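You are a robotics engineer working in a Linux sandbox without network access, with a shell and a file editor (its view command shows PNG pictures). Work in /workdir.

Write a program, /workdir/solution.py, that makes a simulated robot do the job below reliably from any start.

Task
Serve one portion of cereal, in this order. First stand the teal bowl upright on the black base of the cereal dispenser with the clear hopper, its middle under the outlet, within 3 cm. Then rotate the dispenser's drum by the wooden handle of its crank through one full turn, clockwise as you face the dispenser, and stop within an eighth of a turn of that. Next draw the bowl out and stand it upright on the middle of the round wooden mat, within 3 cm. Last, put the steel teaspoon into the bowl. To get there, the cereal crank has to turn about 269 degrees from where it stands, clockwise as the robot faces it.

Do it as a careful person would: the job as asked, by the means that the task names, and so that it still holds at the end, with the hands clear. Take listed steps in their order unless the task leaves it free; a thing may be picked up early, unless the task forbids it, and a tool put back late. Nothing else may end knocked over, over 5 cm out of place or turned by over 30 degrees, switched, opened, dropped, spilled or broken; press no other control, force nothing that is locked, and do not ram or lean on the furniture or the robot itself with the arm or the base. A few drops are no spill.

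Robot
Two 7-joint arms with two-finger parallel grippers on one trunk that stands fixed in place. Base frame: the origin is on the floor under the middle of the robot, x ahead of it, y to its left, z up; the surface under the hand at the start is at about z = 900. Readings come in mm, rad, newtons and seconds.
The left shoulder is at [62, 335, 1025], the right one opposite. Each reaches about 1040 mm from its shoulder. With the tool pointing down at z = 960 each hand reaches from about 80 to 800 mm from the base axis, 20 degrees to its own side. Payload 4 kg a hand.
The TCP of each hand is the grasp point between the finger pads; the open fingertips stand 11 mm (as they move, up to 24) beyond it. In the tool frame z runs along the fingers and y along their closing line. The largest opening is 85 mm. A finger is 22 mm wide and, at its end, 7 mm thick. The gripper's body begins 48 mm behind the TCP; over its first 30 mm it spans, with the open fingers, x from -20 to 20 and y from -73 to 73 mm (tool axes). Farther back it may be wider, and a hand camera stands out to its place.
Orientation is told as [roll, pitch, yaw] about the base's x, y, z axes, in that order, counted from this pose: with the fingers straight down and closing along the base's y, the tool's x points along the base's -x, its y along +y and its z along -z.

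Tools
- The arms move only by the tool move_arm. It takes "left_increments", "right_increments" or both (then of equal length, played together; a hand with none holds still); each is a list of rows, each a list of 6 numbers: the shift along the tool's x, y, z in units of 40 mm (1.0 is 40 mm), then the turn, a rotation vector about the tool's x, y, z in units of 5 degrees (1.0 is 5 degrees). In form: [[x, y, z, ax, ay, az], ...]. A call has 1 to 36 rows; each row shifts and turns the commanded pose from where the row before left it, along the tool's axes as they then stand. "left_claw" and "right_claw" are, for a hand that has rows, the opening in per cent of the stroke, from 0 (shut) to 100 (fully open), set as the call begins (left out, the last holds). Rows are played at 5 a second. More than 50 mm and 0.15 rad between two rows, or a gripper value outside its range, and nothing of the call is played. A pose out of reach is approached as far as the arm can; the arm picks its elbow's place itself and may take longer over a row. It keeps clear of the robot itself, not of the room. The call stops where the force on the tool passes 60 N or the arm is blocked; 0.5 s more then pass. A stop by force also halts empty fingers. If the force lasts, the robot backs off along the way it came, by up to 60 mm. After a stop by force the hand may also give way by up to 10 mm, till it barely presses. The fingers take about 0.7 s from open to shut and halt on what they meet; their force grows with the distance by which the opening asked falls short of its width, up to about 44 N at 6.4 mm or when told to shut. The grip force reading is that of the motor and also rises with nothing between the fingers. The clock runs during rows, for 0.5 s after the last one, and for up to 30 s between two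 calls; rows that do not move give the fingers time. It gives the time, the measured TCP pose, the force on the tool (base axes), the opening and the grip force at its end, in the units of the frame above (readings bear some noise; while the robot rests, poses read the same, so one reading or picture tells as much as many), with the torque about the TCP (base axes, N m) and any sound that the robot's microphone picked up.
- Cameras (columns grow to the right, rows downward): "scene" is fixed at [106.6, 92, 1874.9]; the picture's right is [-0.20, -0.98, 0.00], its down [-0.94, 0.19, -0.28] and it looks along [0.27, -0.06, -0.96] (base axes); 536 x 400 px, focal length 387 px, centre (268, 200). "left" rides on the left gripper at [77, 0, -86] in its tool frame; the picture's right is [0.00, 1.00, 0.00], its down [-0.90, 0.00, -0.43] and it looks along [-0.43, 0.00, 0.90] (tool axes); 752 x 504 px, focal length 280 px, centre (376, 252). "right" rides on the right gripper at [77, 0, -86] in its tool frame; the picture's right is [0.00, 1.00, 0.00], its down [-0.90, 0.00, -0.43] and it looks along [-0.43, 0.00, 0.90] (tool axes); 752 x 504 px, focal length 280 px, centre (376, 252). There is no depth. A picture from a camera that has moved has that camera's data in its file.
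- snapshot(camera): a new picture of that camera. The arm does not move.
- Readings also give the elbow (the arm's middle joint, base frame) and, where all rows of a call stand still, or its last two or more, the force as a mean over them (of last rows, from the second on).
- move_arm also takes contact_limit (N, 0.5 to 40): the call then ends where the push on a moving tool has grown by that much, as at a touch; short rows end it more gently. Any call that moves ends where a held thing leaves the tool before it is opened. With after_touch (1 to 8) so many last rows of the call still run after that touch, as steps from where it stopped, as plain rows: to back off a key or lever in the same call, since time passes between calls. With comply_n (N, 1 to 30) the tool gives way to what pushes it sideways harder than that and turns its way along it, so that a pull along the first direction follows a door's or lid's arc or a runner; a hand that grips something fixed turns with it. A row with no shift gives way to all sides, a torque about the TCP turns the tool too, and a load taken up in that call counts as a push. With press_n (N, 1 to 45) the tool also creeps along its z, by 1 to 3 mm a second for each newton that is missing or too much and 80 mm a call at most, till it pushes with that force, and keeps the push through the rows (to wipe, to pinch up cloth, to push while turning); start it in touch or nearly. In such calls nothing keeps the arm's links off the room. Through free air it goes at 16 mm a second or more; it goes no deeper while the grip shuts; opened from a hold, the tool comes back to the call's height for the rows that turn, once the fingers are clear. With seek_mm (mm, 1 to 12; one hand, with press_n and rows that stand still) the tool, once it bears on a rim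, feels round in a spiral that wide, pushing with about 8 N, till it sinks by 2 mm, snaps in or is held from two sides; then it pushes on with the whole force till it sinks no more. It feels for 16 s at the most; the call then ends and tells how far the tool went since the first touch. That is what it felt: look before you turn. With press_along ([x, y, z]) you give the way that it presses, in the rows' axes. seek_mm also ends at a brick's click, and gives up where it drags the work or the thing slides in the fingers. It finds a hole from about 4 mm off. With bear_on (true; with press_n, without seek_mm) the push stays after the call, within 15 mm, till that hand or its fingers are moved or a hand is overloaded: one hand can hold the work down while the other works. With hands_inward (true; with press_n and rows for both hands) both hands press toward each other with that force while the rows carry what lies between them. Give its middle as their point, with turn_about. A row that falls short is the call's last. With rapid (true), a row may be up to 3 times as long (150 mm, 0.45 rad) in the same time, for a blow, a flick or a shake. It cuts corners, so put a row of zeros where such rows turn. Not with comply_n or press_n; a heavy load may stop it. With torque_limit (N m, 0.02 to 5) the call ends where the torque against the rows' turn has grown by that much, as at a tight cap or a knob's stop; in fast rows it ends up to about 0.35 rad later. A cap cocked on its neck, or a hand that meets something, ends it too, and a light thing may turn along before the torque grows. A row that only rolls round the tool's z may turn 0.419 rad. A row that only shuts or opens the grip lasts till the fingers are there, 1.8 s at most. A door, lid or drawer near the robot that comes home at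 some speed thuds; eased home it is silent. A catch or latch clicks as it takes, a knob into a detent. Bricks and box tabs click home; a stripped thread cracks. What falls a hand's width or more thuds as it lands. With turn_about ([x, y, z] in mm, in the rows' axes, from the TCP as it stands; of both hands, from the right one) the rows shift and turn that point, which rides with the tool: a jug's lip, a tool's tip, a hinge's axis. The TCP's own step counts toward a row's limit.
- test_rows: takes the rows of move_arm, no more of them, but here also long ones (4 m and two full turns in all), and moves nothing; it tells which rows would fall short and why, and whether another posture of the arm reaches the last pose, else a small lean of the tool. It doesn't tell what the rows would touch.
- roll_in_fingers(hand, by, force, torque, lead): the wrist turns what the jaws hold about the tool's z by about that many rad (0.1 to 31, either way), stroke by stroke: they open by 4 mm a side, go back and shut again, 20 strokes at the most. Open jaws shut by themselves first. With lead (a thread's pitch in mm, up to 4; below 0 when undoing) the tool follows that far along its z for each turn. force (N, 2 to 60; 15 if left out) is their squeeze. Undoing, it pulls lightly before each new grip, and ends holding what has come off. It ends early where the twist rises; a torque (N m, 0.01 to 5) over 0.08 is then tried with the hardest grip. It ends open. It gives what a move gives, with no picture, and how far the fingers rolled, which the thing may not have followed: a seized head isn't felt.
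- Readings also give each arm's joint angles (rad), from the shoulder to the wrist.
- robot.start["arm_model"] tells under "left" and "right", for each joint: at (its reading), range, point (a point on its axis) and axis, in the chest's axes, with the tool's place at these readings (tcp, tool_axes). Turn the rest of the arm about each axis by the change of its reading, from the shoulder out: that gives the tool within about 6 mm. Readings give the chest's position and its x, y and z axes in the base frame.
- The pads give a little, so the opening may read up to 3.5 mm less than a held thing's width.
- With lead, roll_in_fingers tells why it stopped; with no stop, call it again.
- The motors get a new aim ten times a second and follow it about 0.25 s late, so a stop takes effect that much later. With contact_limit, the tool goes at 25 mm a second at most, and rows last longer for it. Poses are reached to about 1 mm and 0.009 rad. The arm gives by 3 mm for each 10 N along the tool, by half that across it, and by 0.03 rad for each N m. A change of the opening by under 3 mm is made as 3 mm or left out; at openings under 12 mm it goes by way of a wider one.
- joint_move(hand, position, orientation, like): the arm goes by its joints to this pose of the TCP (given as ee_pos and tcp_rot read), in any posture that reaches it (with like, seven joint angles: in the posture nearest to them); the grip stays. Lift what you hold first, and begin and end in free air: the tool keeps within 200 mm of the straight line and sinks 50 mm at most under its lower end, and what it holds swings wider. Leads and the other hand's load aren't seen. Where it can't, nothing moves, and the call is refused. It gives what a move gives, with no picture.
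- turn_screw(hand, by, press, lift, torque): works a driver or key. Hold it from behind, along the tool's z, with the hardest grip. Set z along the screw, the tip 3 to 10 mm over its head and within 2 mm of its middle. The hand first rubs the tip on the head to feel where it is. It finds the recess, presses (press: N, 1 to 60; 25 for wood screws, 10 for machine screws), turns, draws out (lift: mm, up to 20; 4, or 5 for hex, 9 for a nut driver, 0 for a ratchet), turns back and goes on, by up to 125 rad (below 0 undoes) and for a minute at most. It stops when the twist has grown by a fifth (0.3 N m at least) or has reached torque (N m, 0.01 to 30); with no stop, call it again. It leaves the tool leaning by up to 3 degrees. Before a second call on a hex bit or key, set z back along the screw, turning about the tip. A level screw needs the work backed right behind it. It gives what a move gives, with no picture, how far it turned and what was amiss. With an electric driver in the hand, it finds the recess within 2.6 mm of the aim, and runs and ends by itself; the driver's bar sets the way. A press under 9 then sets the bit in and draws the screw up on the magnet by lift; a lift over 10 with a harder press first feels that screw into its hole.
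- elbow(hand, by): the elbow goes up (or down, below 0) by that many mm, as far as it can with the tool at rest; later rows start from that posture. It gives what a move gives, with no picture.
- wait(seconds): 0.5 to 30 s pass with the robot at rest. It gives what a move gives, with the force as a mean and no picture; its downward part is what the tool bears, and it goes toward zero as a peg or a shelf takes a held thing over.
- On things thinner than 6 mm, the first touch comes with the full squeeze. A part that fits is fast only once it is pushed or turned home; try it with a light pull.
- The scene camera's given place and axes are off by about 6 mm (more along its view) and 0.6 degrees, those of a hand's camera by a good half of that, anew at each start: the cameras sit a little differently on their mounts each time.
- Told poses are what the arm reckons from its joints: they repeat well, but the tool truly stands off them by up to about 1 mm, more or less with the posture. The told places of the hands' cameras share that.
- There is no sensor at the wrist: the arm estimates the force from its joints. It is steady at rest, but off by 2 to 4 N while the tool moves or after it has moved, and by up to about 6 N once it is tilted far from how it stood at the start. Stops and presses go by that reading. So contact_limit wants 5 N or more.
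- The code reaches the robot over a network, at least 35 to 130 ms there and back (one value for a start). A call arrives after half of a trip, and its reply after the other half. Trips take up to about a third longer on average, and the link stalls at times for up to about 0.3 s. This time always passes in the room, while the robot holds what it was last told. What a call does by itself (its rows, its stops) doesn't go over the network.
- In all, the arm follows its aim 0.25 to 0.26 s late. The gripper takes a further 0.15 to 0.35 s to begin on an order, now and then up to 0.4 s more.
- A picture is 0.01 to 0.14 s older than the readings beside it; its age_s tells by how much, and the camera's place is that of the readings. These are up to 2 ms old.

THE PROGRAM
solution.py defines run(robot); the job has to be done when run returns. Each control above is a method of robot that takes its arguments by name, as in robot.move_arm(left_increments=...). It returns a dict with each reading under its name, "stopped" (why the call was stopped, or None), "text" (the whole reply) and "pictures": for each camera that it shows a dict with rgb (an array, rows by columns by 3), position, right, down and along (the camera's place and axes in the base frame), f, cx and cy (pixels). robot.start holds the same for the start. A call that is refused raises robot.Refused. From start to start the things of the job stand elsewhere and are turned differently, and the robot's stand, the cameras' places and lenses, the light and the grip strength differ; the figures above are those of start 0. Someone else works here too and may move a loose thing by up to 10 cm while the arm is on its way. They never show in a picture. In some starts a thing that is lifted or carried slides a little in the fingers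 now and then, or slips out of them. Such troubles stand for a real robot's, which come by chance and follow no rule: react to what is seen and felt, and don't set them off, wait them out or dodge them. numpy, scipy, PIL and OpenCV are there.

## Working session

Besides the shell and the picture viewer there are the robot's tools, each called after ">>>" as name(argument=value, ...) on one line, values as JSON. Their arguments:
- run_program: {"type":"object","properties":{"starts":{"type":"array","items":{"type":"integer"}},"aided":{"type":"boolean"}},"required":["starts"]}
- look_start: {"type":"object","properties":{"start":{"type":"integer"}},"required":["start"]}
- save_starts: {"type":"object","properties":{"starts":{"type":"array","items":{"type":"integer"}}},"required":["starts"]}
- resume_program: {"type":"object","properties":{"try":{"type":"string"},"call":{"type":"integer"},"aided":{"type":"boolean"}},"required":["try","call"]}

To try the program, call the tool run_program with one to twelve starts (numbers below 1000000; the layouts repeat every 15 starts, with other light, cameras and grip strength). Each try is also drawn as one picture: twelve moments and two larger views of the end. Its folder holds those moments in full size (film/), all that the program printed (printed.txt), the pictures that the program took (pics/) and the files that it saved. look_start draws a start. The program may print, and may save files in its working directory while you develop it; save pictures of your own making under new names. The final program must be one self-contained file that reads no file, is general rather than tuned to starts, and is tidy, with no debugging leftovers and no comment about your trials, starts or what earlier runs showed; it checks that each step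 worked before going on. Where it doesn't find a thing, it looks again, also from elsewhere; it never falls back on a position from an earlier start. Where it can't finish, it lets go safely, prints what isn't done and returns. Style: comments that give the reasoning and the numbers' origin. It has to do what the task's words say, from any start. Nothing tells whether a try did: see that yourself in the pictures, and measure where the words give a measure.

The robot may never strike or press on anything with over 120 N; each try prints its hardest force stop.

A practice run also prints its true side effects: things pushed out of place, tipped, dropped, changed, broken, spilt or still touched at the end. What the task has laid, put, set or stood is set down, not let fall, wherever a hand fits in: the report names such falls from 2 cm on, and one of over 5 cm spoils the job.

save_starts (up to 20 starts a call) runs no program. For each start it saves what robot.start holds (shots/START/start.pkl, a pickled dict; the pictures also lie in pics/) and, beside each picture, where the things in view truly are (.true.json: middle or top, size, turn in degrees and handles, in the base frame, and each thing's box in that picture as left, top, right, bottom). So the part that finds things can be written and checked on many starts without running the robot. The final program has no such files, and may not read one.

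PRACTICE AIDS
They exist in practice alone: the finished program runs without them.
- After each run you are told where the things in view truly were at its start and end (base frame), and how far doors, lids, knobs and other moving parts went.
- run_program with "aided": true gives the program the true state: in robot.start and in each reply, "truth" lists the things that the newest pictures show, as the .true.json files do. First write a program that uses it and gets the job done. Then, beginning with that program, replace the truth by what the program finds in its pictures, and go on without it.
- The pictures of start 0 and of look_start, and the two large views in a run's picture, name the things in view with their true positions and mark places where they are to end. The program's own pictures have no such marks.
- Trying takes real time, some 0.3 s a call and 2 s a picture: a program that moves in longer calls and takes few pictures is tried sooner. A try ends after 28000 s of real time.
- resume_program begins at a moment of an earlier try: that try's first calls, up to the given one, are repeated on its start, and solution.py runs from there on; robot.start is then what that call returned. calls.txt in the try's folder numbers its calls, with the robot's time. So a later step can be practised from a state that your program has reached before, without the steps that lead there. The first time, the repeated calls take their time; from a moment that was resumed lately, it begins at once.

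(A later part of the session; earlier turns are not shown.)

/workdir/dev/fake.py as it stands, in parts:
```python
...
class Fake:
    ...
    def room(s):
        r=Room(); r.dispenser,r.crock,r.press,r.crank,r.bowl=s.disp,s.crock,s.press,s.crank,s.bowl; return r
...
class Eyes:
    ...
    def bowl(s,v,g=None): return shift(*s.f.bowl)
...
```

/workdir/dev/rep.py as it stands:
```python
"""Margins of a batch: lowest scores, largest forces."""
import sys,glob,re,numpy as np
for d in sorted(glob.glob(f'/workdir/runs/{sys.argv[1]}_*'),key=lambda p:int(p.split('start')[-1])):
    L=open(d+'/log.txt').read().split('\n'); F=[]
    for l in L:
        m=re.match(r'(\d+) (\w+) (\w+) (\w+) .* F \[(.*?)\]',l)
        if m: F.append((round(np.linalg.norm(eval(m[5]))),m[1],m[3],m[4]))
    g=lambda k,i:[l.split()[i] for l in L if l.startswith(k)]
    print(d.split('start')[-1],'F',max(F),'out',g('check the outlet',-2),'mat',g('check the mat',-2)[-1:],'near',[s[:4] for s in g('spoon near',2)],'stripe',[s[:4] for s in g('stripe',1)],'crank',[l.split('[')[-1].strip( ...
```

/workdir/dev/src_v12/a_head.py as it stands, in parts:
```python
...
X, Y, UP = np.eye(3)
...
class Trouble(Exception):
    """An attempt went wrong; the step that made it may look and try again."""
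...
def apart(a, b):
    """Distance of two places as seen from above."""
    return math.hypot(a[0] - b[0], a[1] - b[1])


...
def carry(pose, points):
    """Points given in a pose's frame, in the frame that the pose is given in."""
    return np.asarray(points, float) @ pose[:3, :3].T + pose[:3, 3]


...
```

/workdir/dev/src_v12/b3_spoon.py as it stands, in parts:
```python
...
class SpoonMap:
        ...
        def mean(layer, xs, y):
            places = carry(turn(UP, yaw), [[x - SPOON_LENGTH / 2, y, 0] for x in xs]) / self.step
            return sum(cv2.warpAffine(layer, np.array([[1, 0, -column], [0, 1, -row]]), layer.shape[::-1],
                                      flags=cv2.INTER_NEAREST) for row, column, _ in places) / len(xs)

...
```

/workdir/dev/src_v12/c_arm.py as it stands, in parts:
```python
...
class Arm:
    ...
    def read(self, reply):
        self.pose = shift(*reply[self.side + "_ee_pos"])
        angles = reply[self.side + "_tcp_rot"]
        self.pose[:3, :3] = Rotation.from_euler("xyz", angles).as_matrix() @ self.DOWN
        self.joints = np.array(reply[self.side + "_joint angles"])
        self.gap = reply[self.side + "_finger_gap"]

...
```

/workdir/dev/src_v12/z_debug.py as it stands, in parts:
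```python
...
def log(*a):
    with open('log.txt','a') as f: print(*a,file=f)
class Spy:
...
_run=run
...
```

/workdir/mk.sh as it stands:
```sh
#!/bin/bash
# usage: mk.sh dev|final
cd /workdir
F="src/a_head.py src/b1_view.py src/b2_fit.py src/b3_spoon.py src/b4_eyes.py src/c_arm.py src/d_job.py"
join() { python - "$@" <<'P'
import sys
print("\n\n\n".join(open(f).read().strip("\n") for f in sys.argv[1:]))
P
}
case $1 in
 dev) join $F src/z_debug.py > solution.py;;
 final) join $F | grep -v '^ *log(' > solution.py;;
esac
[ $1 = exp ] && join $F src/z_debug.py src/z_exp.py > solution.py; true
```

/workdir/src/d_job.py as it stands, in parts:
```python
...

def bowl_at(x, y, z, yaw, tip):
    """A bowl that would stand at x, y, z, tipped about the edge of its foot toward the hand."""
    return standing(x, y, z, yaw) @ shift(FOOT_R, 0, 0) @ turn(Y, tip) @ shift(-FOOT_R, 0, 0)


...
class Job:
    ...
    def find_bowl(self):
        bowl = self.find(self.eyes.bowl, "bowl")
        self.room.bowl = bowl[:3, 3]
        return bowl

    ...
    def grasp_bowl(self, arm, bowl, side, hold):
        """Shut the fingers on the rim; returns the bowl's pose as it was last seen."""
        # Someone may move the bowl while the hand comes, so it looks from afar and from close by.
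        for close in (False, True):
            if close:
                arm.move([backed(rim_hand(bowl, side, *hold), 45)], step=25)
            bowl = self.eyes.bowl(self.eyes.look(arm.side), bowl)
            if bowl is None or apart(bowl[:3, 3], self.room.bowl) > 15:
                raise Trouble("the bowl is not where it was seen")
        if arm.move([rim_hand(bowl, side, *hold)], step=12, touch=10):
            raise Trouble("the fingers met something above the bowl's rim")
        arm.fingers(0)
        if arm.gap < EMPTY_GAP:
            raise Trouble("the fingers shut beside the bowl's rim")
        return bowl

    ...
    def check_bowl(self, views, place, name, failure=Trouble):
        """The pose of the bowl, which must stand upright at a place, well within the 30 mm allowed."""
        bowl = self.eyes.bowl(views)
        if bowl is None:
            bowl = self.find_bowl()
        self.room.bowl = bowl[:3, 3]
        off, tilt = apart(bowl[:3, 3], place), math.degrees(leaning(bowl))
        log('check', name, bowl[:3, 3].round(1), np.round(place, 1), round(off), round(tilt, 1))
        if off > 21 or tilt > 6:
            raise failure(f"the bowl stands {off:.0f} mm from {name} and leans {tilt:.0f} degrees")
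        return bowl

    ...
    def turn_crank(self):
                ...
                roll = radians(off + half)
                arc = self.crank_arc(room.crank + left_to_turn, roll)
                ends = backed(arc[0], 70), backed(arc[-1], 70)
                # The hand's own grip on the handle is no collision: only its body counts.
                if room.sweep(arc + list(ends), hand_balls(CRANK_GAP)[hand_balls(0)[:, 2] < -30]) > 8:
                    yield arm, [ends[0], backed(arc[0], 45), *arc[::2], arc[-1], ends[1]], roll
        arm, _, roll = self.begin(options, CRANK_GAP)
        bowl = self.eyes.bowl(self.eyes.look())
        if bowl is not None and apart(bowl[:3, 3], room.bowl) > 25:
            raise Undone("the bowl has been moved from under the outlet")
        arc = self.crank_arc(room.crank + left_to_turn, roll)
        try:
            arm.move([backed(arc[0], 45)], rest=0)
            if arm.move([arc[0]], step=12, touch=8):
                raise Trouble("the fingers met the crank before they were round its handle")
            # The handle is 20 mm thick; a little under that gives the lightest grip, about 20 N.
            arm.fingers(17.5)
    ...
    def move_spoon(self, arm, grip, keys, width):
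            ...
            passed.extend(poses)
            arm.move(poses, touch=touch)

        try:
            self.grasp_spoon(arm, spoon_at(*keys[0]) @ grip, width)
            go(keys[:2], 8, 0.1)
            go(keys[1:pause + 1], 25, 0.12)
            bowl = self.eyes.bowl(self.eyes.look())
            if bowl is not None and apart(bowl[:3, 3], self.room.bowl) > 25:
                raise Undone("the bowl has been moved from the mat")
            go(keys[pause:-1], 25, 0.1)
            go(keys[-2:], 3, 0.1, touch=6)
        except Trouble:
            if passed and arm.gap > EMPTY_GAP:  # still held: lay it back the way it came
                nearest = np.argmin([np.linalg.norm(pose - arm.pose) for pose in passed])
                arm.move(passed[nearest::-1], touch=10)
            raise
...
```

```bash
cd /workdir; python - <<'E'
import glob,re,numpy as np
n=0
for f in sorted(glob.glob('runs/01[4-7]_*/log.txt')):
    L=open(f).read().split('\n'); step=''
    for i,l in enumerate(L):
        if l.startswith('STEP'): step=l
        m=re.match(r'fit teal \[(.*?)\] \[(.*?)\] \[(.*?)\]',l)
        if m:
            v=np.array(m[3].split(),float)
            if len(v)==6 and not L[i+1].startswith('held'):
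                n+=1
                if np.hypot(*v[3:5])>0.10: print(f.split('/')[1],i,step[5:30],l[9:],'|',L[i-1][:16])
print(n)
E
```

```text
014_start76 356 put the spoon into the bo [48.] [0.92] [-0.32 -0.09  1.24  0.02 -0.12  0.  ] | 240 snap scene (
014_start76 740 put the spoon into the bo [20.] [0.59] [ 1.17 -0.4  -3.17 -0.08  0.3   0.  ] | 466 snap scene (
014_start78 618 put the spoon into the bo [19.] [0.7] [ 3.04 -6.37  2.76  0.01 -0.2   0.  ] | 400 snap scene (
014_start82 684 put the spoon into the bo [36.] [0.88] [-5.88  3.05 -1.41  0.33 -0.04  0.  ] | 438 joint_move b
014_start82 691 stand the bowl on the mat [99.] [0.79] [-0.04 -4.51 -1.7   0.32 -0.01  0.  ] | 441 snap scene (
014_start82 695 stand the bowl on the mat [99.] [0.78] [-0.17 -4.52 -1.69  0.33 -0.02  0.  ] | 444 snap scene (
014_start85 465 put the spoon into the bo [12.] [0.26] [-3.91 -1.99 -0.47 -0.22 -0.11  0.  ] | 315 snap scene (
015_start93 322 put the spoon into the bo [61.] [0.62] [ 2.57  1.19 -4.51  0.16  0.4   0.  ] | 202 snap scene
015_start98 192 stand the bowl on the mat [90.] [0.63] [-0.1   0.73  6.09  0.02 -0.13  0.  ] | 129 snap scene
015_start99 125 stand the bowl under the  [54.] [0.44] [-1.16  2.47  0.4  -0.1  -0.02  0.  ] | dispenser [631.3
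015_start99 156 stand the bowl under the  [56.] [0.55] [ 2.08  0.32 -3.73 -0.09  0.08  0.  ] | 100 snap scene
016_start108 270 put the spoon into the bo [45.] [0.56] [ 3.07 -0.43 -1.96  0.15 -0.04  0.  ] | 175 snap scene
016_start113 315 stand the bowl on the mat [172.] [0.89] [-0.97  0.63  1.45 -0.05 -0.09  0.  ] | fit wood [2.] [0
017_start113 185 stand the bowl on the mat [51.] [0.57] [ 1.73 -0.97  0.58 -0.03  0.25  0.  ] | 123 snap scene
017_start113 193 stand the bowl on the mat [48.] [0.75] [-0.87 -1.98  5.34  0.02 -0.24  0.  ] | 129 snap left
017_start113 229 stand the bowl on the mat [53.] [0.58] [ 1.59 -0.98  0.39 -0.03  0.24  0.  ] | 153 snap scene
017_start113 237 stand the bowl on the mat [48.] [0.55] [ 1.82 -1.04 -0.06 -0.03  0.25  0.  ] | 159 snap scene
017_start113 245 stand the bowl on the mat [45.] [0.79] [-1.62 -6.26  2.99  0.01 -0.24  0.  ] | 165 snap left
017_start113 342 put the spoon into the bo [114.] [0.8] [-0.68  2.21  1.27 -0.02 -0.12  0.  ] | 229 snap scene
017_start120 170 stand the bowl on the mat [85.] [0.66] [-0.52  0.6   1.46 -0.01 -0.11  0.  ] | 108 snap scene
017_start123 271 put the spoon into the bo [54.] [0.62] [ 4.16 -1.22 -4.28  0.23  0.16  0.  ] | 174 snap scene
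1195
```

```bash
cd /workdir; python - <<'E'
p='src/d_job.py'; s=open(p).read()
def rep(a,b,n=1):
    global s
    assert s.count(a)==n,(s.count(a),a); s=s.replace(a,b)
rep('''def bowl_at(x, y, z, yaw, tip):
''','''def under_rim(bowl):
    """The place of a bowl, told by the middle of its rim: half hidden, it may seem to lean."""
    return carry(bowl, RIM_Z * UP) - RIM_Z * UP


def bowl_at(x, y, z, yaw, tip):
''')
rep("        self.room.bowl = bowl[:3, 3]\n","        self.room.bowl = under_rim(bowl)\n",2)
rep("apart(bowl[:3, 3], self.room.bowl) > 15","apart(under_rim(bowl), self.room.bowl) > 15")
rep("apart(bowl[:3, 3], room.bowl) > 25","apart(under_rim(bowl), room.bowl) > 25")
rep("apart(bowl[:3, 3], self.room.bowl) > 25","apart(under_rim(bowl), self.room.bowl) > 25")
rep("off, tilt = apart(bowl[:3, 3], place),","off, tilt = apart(self.room.bowl, place),")
open(p,'w').write(s)
E
cp src/z_exp.py dev/z_exp_spoon.py
cat > src/z_exp.py <<'E'
# ---- experiment: pretends that the bowl has slid at chosen measurements
_Job=Job
class Job(_Job):
    calls={}
    def bowl_in_hand(s,arm,grip):
        grip=_Job.bowl_in_hand(s,arm,grip); step=sys._getframe(2).f_code.co_name; f=sys._getframe(1).f_locals
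        n=len(f['keys']); last=s.calls.get(step,(None,0)); k=last[1]+1 if last[0] is f['keys'] else 0; s.calls[step]=(f['keys'],k)
        plan=s.robot.plan[step]
        if plan and (k==plan[0] or k-n==plan[0]):
            log('INJECT',step,plan.pop(0),n); raise Trouble('pretended slide')
        return grip
def run(robot):
    g=int(abs(sum(robot.start['left_ee_pos'])+robot.start['pictures']['scene']['rgb'].mean()*100)*10)%2
    r=Spy(robot); r.plan=[dict(bowl_under_outlet=[0,-1],bowl_onto_mat=[0,-2,-1]),dict(bowl_under_outlet=[-2],bowl_onto_mat=[1,-2,-2,-1])][g]
    log('PLAN',r.plan); _run(r)
E
./mk.sh exp; python dev/fake.py 3 2>&1 | cut -c1-200
```

```text
== 3 Trying to stand the bowl under the outlet: pretended slide.
Not done: stand the bowl under the outlet; turn the crank; stand the bowl on the mat; put the spoon into the bowl; check the crank once more.
   1 s 27 swings [21, 64, 75, 75] [] []
```

>>> run_program(starts=[113,105,107,110], aided=true)

```text
start 113: the program ran to its end; ended at 872 s after 447 calls; force stops 0; side effects: none; picture: runs/018_start113/film.png
truly, at the start (base frame, mm): cereal bowl middle [343.0, -101.0, 930.0], turned -138.0 degrees; spot under the cereal dispenser top [610.0, -158.0, 912.0], turned -90.0 degrees; cereal crank middle [538.0, -176.0, 1063.0], turned to 91.2 degrees (shut 0.0, open 360.0); trivet middle [314.0, 189.0, 905.0], turned 26.0 degrees; teaspoon middle [397.0, -269.0, 903.0], turned -6.0 degrees; crock spigot middle [469.0, -450.0, 1128.0], turned to 0.0 degrees (shut 0.0, open 70.0); sandwich press switch middle [489.0, 120.0, 928.0], turned to -7.0 degrees (shut -7.0, open 7.0); cereal dispenser middle [628.0, -158.0, 1080.0], turned -90.0 degrees; dish brush middle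 [290.0, -498.0, 920.0], turned 90.0 degrees; water crock middle [599.0, -450.0, 1078.0], turned -90.0 degrees; sandwich press plate middle [603.0, 230.0, 993.0], turned to -0.0 degrees (shut 0.0, open 100.0); sandwich press middle [626.0, 230.0, 934.0], turned -90.0 degrees; water cupboard drawer middle [459.0, -327.0, 771.0], slid to 0.0 (shut 0.0, open 406.0)
truly, at the end (base frame, mm): cereal bowl middle [317.0, 187.0, 940.0], turned -144.0 degrees; spot under the cereal dispenser top [610.0, -158.0, 912.0], turned -90.0 degrees; cereal crank middle [538.0, -158.0, 1082.0], turned to 360.3 degrees (shut 0.0, open 360.0); trivet middle [314.0, 189.0, 905.0], turned 26.0 degrees; teaspoon middle [322.0, 157.0, 952.0], turned 105.0 degrees; crock spigot middle [469.0, -450.0, 1128.0], turned to 0.0 degrees (shut 0.0, open 70.0); measuring beaker middle [330.0, 402.0, 948.0], turned 90.0 degrees; water crock middle [599.0, -450.0, 1078.0], turned -90.0 degrees; dish brush middle [290.0, -498.0, 920.0], turned 90.0 degrees; sandwich press plate middle [603.0, 230.0, 993.0], turned to -0.0 degrees (shut 0.0, open 100.0); sandwich press switch middle [489.0, 120.0, 928.0], turned to -7.0 degrees (shut -7.0, open 7.0)
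truly, parts that move: cereal crank turns from 0 (shut) to 360 (open) degrees: 91.2 at the start, 91.2 to 360.3 on the way, 360.3 at the end; crock spigot turns from 0 (shut) to 70 (open) degrees: 0 at the start, 0 to 0 on the way, 0 at the end; sandwich press switch turns from -7 (shut) to 7 (open) degrees: -7 at the start, -7 to -7 on the way, -7 at the end; sandwich press plate turns from 0 (shut) to 100 (open) degrees: -0 at the start, -0 to -0 on the way, -0 at the end; water cupboard drawer slides from 0 (shut) to 406 (open) mm: 0 at the start, 0 to 0 on the way, 0 at the end; ice maker lid turns from 0 (shut) to 88 (open) degrees: -0 at the start, -0 to -0 on the way, -0 at the end; ice maker button slides from 0 (shut) to 4 (open) mm: -0 at the start, -0 to -0 on the way, -0 at the end; door-side garden louvre second slat turns from 0 (shut) to 76 (open) degrees: 35 at the start, 35 to 35 on the way, 35 at the end
Trying to stand the bowl under the outlet: pretended slide.
Trying to stand the bowl under the outlet: pretended slide.
Trying to stand the bowl under the outlet: the bowl is not where it was seen.
Trying to stand the bowl on the mat: pretended slide.
Trying to stand the bowl on the mat: pretended slide.
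Trying to stand the bowl on the mat: pretended slide.
Done.

start 105: the program ran to its end; ended at 623 s after 356 calls; force stops 0; side effects: none; picture: runs/018_start105/film.png
truly, at the start (base frame, mm): cereal bowl middle [310.0, 65.0, 930.0], turned 164.0 degrees; spot under the cereal dispenser top [609.0, 20.0, 912.0], turned -90.0 degrees; cereal crank middle [537.0, 2.0, 1063.0], turned to 91.2 degrees (shut 0.0, open 360.0); trivet middle [304.0, 263.0, 905.0], turned -12.0 degrees; teaspoon middle [372.0, -154.0, 903.0], turned -178.0 degrees; crock spigot middle [419.0, -300.0, 1128.0], turned to 0.0 degrees (shut 0.0, open 70.0); water crock middle [549.0, -300.0, 1078.0], turned -90.0 degrees; dish brush middle [289.0, -320.0, 920.0], turned 90.0 degrees; sandwich press switch middle [439.0, 270.0, 928.0], turned to -7.0 degrees (shut -7.0, open 7.0); cereal dispenser middle [626.0, 20.0, 1080.0], turned -90.0 degrees; sandwich press plate middle [553.0, 380.0, 993.0], turned to -0.0 degrees (shut 0.0, open 100.0); water cupboard drawer middle [409.0, -177.0, 771.0], slid to 0.0 (shut 0.0, open 406.0); sandwich press middle [576.0, 380.0, 934.0], turned -90.0 degrees
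truly, at the end (base frame, mm): cereal bowl middle [292.0, 263.0, 940.0], turned 160.0 degrees; spot under the cereal dispenser top [609.0, 20.0, 912.0], turned -90.0 degrees; cereal crank middle [537.0, 21.0, 1082.0], turned to 358.9 degrees (shut 0.0, open 360.0); trivet middle [304.0, 263.0, 905.0], turned -12.0 degrees; teaspoon middle [301.0, 242.0, 950.0], turned 115.0 degrees; crock spigot middle [419.0, -300.0, 1128.0], turned to 0.0 degrees (shut 0.0, open 70.0); water crock middle [549.0, -300.0, 1078.0], turned -90.0 degrees; dish brush middle [289.0, -320.0, 920.0], turned 90.0 degrees; sandwich press switch middle [439.0, 270.0, 928.0], turned to -7.0 degrees (shut -7.0, open 7.0); sandwich press plate middle [553.0, 380.0, 993.0], turned to -0.0 degrees (shut 0.0, open 100.0)
truly, parts that move: cereal crank turns from 0 (shut) to 360 (open) degrees: 91.2 at the start, 91.2 to 358.9 on the way, 358.9 at the end; crock spigot turns from 0 (shut) to 70 (open) degrees: 0 at the start, 0 to 0 on the way, 0 at the end; sandwich press switch turns from -7 (shut) to 7 (open) degrees: -7 at the start, -7 to -7 on the way, -7 at the end; sandwich press plate turns from 0 (shut) to 100 (open) degrees: -0 at the start, -0 to -0 on the way, -0 at the end; water cupboard drawer slides from 0 (shut) to 406 (open) mm: 0 at the start, 0 to 0 on the way, 0 at the end; door-side garden louvre first slat turns from 0 (shut) to 76 (open) degrees: 35 at the start, 35 to 35 on the way, 35 at the end; snack cupboard drawer slides from 0 (shut) to 406 (open) mm: 0 at the start, 0 to 0 on the way, 0 at the end; door-side garden louvre crank turns from 0 (shut) to 300 (open) degrees: 140 at the start, 140 to 140 on the way, 140 at the end
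Trying to stand the bowl under the outlet: pretended slide.
Trying to stand the bowl on the mat: pretended slide.
Trying to stand the bowl on the mat: pretended slide.
Trying to stand the bowl on the mat: pretended slide.
Trying to stand the bowl on the mat: pretended slide.
Done.

start 107: the program ran to its end; ended at 832 s after 415 calls; force stops 0; side effects: none; picture: runs/018_start107/film.png
truly, at the start (base frame, mm): cereal bowl middle [431.0, 20.0, 930.0], turned -113.0 degrees; spot under the cereal dispenser top [698.0, -80.0, 912.0], turned -90.0 degrees; cereal crank middle [626.0, -99.0, 1063.0], turned to 91.2 degrees (shut 0.0, open 360.0); trivet middle [406.0, 315.0, 905.0], turned 179.0 degrees; teaspoon middle [361.0, -224.0, 903.0], turned -14.0 degrees; crock spigot middle [519.0, -400.0, 1128.0], turned to 0.0 degrees (shut 0.0, open 70.0); sandwich press switch middle [539.0, 170.0, 928.0], turned to -7.0 degrees (shut -7.0, open 7.0); dish brush middle [378.0, -420.0, 920.0], turned 90.0 degrees; sandwich press plate middle [653.0, 280.0, 993.0], turned to -0.0 degrees (shut 0.0, open 100.0); water crock middle [649.0, -400.0, 1078.0], turned -90.0 degrees; cereal dispenser middle [716.0, -80.0, 1080.0], turned -90.0 degrees
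truly, at the end (base frame, mm): cereal bowl middle [395.0, 316.0, 940.0], turned -101.0 degrees; spot under the cereal dispenser top [698.0, -80.0, 912.0], turned -90.0 degrees; cereal crank middle [626.0, -79.0, 1082.0], turned to 357.8 degrees (shut 0.0, open 360.0); trivet middle [406.0, 315.0, 905.0], turned 179.0 degrees; teaspoon middle [402.0, 286.0, 953.0], turned 106.0 degrees; crock spigot middle [519.0, -400.0, 1128.0], turned to 0.0 degrees (shut 0.0, open 70.0); dish brush middle [378.0, -420.0, 920.0], turned 90.0 degrees; measuring beaker middle [418.0, 480.0, 948.0], turned 90.0 degrees; water crock middle [649.0, -400.0, 1078.0], turned -90.0 degrees
truly, parts that move: cereal crank turns from 0 (shut) to 360 (open) degrees: 91.2 at the start, 90.9 to 357.8 on the way, 357.8 at the end; crock spigot turns from 0 (shut) to 70 (open) degrees: 0 at the start, 0 to 0 on the way, 0 at the end; sandwich press switch turns from -7 (shut) to 7 (open) degrees: -7 at the start, -7 to -7 on the way, -7 at the end; sandwich press plate turns from 0 (shut) to 100 (open) degrees: -0 at the start, -0 to -0 on the way, -0 at the end; water cupboard drawer slides from 0 (shut) to 406 (open) mm: 0 at the start, 0 to 0 on the way, 0 at the end; door-side garden louvre second slat turns from 0 (shut) to 76 (open) degrees: 35 at the start, 35 to 35 on the way, 35 at the end; door-side garden louvre first slat turns from 0 (shut) to 76 (open) degrees: 35 at the start, 35 to 35 on the way, 35 at the end; snack cupboard drawer slides from 0 (shut) to 406 (open) mm: 0 at the start, 0 to 0 on the way, 0 at the end
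Trying to stand the bowl under the outlet: pretended slide.
Trying to stand the bowl on the mat: pretended slide.
Trying to stand the bowl on the mat: pretended slide.
Trying to stand the bowl on the mat: pretended slide.
Trying to stand the bowl on the mat: pretended slide.
Trying to put the spoon into the bowl: the left arm was stopped (stopped in row 16 (left hand): the held thing left the tool).
Done.

start 110: the program ran to its end; ended at 867 s after 429 calls; force stops 0; side effects: none; picture: runs/018_start110/film.png
truly, at the start (base frame, mm): cereal bowl middle [285.0, 70.0, 930.0], turned -122.0 degrees; spot under the cereal dispenser top [597.0, -80.0, 912.0], turned -90.0 degrees; cereal crank middle [525.0, -99.0, 1063.0], turned to 91.2 degrees (shut 0.0, open 360.0); trivet middle [281.0, 315.0, 905.0], turned -67.0 degrees; teaspoon middle [240.0, -193.0, 903.0], turned 58.0 degrees; crock spigot middle [419.0, -400.0, 1128.0], turned to 0.0 degrees (shut 0.0, open 70.0); water crock middle [549.0, -400.0, 1078.0], turned -90.0 degrees; sandwich press switch middle [439.0, 170.0, 928.0], turned to -7.0 degrees (shut -7.0, open 7.0); sandwich press plate middle [553.0, 280.0, 993.0], turned to -0.0 degrees (shut 0.0, open 100.0); cereal dispenser middle [615.0, -80.0, 1080.0], turned -90.0 degrees; dish brush middle [277.0, -420.0, 920.0], turned 90.0 degrees; sandwich press middle [576.0, 280.0, 934.0], turned -90.0 degrees; water cupboard drawer middle [409.0, -278.0, 771.0], slid to 0.0 (shut 0.0, open 406.0); measuring beaker middle [317.0, 480.0, 948.0], turned 90.0 degrees
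truly, at the end (base frame, mm): cereal bowl middle [282.0, 312.0, 940.0], turned -72.0 degrees; spot under the cereal dispenser top [597.0, -79.0, 912.0], turned -90.0 degrees; cereal crank middle [525.0, -77.0, 1081.0], turned to 352.1 degrees (shut 0.0, open 360.0); trivet middle [281.0, 315.0, 905.0], turned -67.0 degrees; teaspoon middle [283.0, 284.0, 953.0], turned 91.0 degrees; crock spigot middle [419.0, -400.0, 1128.0], turned to 0.0 degrees (shut 0.0, open 70.0); water crock middle [549.0, -400.0, 1078.0], turned -90.0 degrees; sandwich press plate middle [553.0, 280.0, 993.0], turned to -0.0 degrees (shut 0.0, open 100.0); dish brush middle [277.0, -420.0, 920.0], turned 90.0 degrees; measuring beaker middle [317.0, 480.0, 948.0], turned 90.0 degrees; sandwich press switch middle [439.0, 170.0, 928.0], turned to -7.0 degrees (shut -7.0, open 7.0); sandwich press middle [576.0, 280.0, 934.0], turned -90.0 degrees
truly, parts that move: cereal crank turns from 0 (shut) to 360 (open) degrees: 91.2 at the start, 90.6 to 352.3 on the way, 352.1 at the end; crock spigot turns from 0 (shut) to 70 (open) degrees: 0 at the start, 0 to 0 on the way, 0 at the end; sandwich press switch turns from -7 (shut) to 7 (open) degrees: -7 at the start, -7 to -7 on the way, -7 at the end; sandwich press plate turns from 0 (shut) to 100 (open) degrees: -0 at the start, -0 to -0 on the way, -0 at the end; water cupboard drawer slides from 0 (shut) to 406 (open) mm: 0 at the start, 0 to 0 on the way, 0 at the end; door-side garden louvre crank turns from 0 (shut) to 300 (open) degrees: 140 at the start, 140 to 140 on the way, 140 at the end; door-side garden louvre second slat turns from 0 (shut) to 76 (open) degrees: 35 at the start, 35 to 35 on the way, 35 at the end; door-side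 garden louvre first slat turns from 0 (shut) to 76 (open) degrees: 35 at the start, 35 to 35 on the way, 35 at the end
Trying to stand the bowl under the outlet: pretended slide.
Trying to stand the bowl under the outlet: pretended slide.
Trying to stand the bowl on the mat: pretended slide.
Trying to stand the bowl on the mat: pretended slide.
Trying to stand the bowl on the mat: pretended slide.
Done.
```

```bash
cd /workdir; python dev/rep.py 018 | cut -c1-150; grep -n -B22 -A3 "TROUBLE the bowl is not" runs/018_start113/log.txt | sed 's/ real [0-9]*//; s/ q \[[^]]*\]//' | cut -c1-190; for n in 105 107 110 113; do grep -h "free_bowl set_down\|set_down" runs/018_start$n/log.txt | sed 's/ real [0-9]*//; s/ q \[[^]]*\]//' | grep "free_bowl set_down" | cut -c1-170; done
```

```text
105 F (5, '330', 'grasp_spoon', 'fingers') out ['13'] mat ['12'] near ['1.10', '1.06'] stripe ['0.0'] crank ['94.4', '92.2', '92.7', '4.7', '7.2', '3.
107 F (13, '74', 'begin', 'swing') out ['10'] mat ['10'] near ['1.58', '1.46', '1.18', '1.16'] stripe ['0.50', '0.0'] crank ['92.6', '92.4', '91.7', '
110 F (6, '186', 'run', 'turn_crank') out ['16'] mat ['2'] near ['1.43', '1.47'] stripe ['0.0'] crank ['91.5', '91.8', '92.8', '92.8', '-0.6', '0.7', 
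113 F (8, '215', 'run', 'turn_crank') out ['9'] mat ['3'] near ['1.40', '1.28'] stripe ['0.0'] crank ['92.5', '91.9', '91.8', '92.5', '89.7', '-7.4', 
186-120 joint_move begin swing right t 261.8 [309.7, -290.0, 1300.2] F [0.2, 0.3, -0.3] gap 30.1 dq 0.01 
187-fit dark [87.] [0.51] [-0.48  0.11 -0.01]
188-fit dark [74. 88.] [0.43 0.87] [ 0.55 -0.44  0.01 -0.06]
189-dispenser [ 610.6 -157.6  900. ] [ 0.4 91.8]
190-121 snap left (' bowl', [466.0, -155.0, 930.0], 0) ('spoon', [397.0, -269.0, 903.0], 0)
191-122 snap right (' bowl', [466.0, -155.0, 930.0], 0) ('spoon', [397.0, -269.0, 903.0], 0)
192-123 snap scene (' bowl', [466.0, -155.0, 930.0], 0) ('spoon', [397.0, -269.0, 903.0], 0)
193-fit teal [148.] [0.92] [ 3.67  1.24 -5.96  0.    0.01  0.  ]
194-fit teal [147.] [0.91] [ 3.68  1.28 -6.03  0.    0.    0.  ]
195-way 1 60 74
196-124 joint_move begin swing right t 265.5 [458.4, -60.2, 1383.7] F [0.1, -1.0, -1.0] gap 30.1 dq 0.05 
197-125 joint_move begin swing right t 268.4 [533.6, 48.0, 1411.8] F [-0.1, -2.4, -0.5] gap 30.1 dq 0.15 
198-126 joint_move begin swing right t 271.4 [533.7, 45.7, 1228.2] F [-0.4, -1.2, 0.1] gap 30.1 dq 0.08 
199-127 joint_move begin swing right t 274.4 [344.5, -81.4, 1031.5] F [0.2, 0.2, -0.1] gap 30.1 dq 0.03 
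200-128 test every row is in reach
201-129 move_arm begin fingers right t 276.1 [344.9, -81.3, 1031.6] F [0.1, 0.1, -0.1] gap 30.1  
202-130 move_arm move_bowl begin right t 277.5 [354.3, -91.3, 1023.0] F [0.3, 0.0, -0.7] gap 30.1  
203-131 snap right (' bowl', [398.0, -117.0, 930.0], 0) ('spoon', [397.0, -269.0, 903.0], 0)
204-fit teal [16.] [0.25] [-34.92   1.76  -4.2    0.2    0.29   0.  ]
205-fit teal [1.] [0.01] [-3.917e+01 -6.010e+00 -3.180e+00 -0.000e+00  1.000e-02  0.000e+00]
206-132 move_arm free_bowl fingers right t 279.4 [354.2, -91.1, 1023.0] F [0.3, -0.1, -0.6] gap 30.1  
207-133 move_arm move_bowl withdraw right t 280.7 [332.5, -78.6, 1051.9] F [1.0, 0.2, -0.2] gap 30.1  
208:TROUBLE the bowl is not where it was seen
209-STEP stand the bowl under the outlet
210-way 0 75 75
211-134 joint_move begin swing right t 283.8 [528.7, 44.0, 1251.0] F [-0.2, -0.2, 0.3] gap 30.1 dq 0.05 
48 move_arm free_bowl set_down left t 111.0 [349.6, 34.4, 945.0] F [1.3, 0.4, -0.8] gap 2.9  stopped in row 12 (left hand): the force on the tool changed by as much as wa
158 move_arm free_bowl set_down left t 302.2 [360.0, -19.5, 943.9] F [0.2, -0.9, 1.0] gap 4.7  stopped in row 12 (left hand): the force on the tool changed by as much as 
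197 move_arm free_bowl set_down left t 358.4 [294.0, 111.7, 958.1] F [-0.4, 0.1, -1.1] gap 3.6  stopped in row 18 (left hand): the force on the tool changed by as much as
235 move_arm free_bowl set_down left t 409.4 [304.7, 89.1, 959.2] F [0.7, -0.6, -1.0] gap 5.8  stopped in row 18 (left hand): the force on the tool changed by as much as 
278 move_arm free_bowl set_down left t 463.3 [237.8, 217.9, 974.2] F [-1.2, -0.9, -0.1] gap 5.8  stopped in row 12 (left hand): the force on the tool changed by as much a
49 move_arm free_bowl set_down right t 120.7 [438.4, -64.6, 949.0] F [0.3, 2.7, -2.9] gap 4.4  stopped in row 11 (right hand): the force on the tool changed by as much as
171 move_arm free_bowl set_down left t 359.1 [449.6, -122.3, 948.0] F [-3.0, 0.1, 0.7] gap 3.1  stopped in row 11 (left hand): the force on the tool changed by as much as
216 move_arm free_bowl set_down left t 432.5 [309.5, 136.8, 960.8] F [-1.5, 1.6, -0.8] gap 2.9  stopped in row 17 (left hand): the force on the tool changed by as much as
256 move_arm free_bowl set_down left t 491.4 [314.8, 126.0, 960.9] F [-1.9, 1.3, -2.2] gap 3.6  stopped in row 16 (left hand): the force on the tool changed by as much as
301 move_arm free_bowl set_down left t 554.9 [341.2, 271.3, 970.7] F [-0.3, 0.2, -1.3] gap 3.6  stopped in row 11 (left hand): the force on the tool changed by as much as
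48 move_arm free_bowl set_down right t 119.4 [215.9, 73.0, 956.8] F [0.8, -1.1, -1.0] gap 5.6  stopped in row 11 (right hand): the force on the tool changed by as much as
101 move_arm free_bowl set_down right t 233.7 [393.0, -63.9, 942.8] F [0.4, -1.1, -0.5] gap 5.6  stopped in row 12 (right hand): the force on the tool changed by as much 
234 move_arm free_bowl set_down left t 504.6 [393.4, -119.6, 943.8] F [1.8, -0.2, 1.1] gap 2.8  stopped in row 11 (left hand): the force on the tool changed by as much as
287 move_arm free_bowl set_down left t 591.1 [236.0, 117.8, 955.7] F [1.6, -0.2, -1.3] gap 2.8  stopped in row 19 (left hand): the force on the tool changed by as much as
337 move_arm free_bowl set_down left t 666.5 [247.8, 253.4, 966.1] F [2.2, -1.6, -1.5] gap 2.8  stopped in row 14 (left hand): the force on the tool changed by as much as
50 move_arm free_bowl set_down right t 121.7 [278.1, -77.6, 956.9] F [-0.3, -0.8, -1.3] gap 5.6  stopped in row 11 (right hand): the force on the tool changed by as much 
96 move_arm free_bowl set_down right t 207.3 [404.9, -118.4, 944.1] F [-0.3, -1.0, -1.6] gap 5.6  stopped in row 12 (right hand): the force on the tool changed by as much
255 move_arm free_bowl set_down left t 523.4 [403.6, -88.9, 944.2] F [-2.6, -2.1, 2.8] gap 2.9  stopped in row 11 (left hand): the force on the tool changed by as much as
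301 move_arm free_bowl set_down right t 599.4 [290.7, 47.2, 960.9] F [0.3, 0.1, -1.3] gap 2.9  stopped in row 18 (right hand): the force on the tool changed by as much as
349 move_arm free_bowl set_down left t 666.7 [247.5, 162.9, 977.3] F [-1.1, -0.1, -1.6] gap 2.9  stopped in row 9 (left hand): the force on the tool changed by as much as
```

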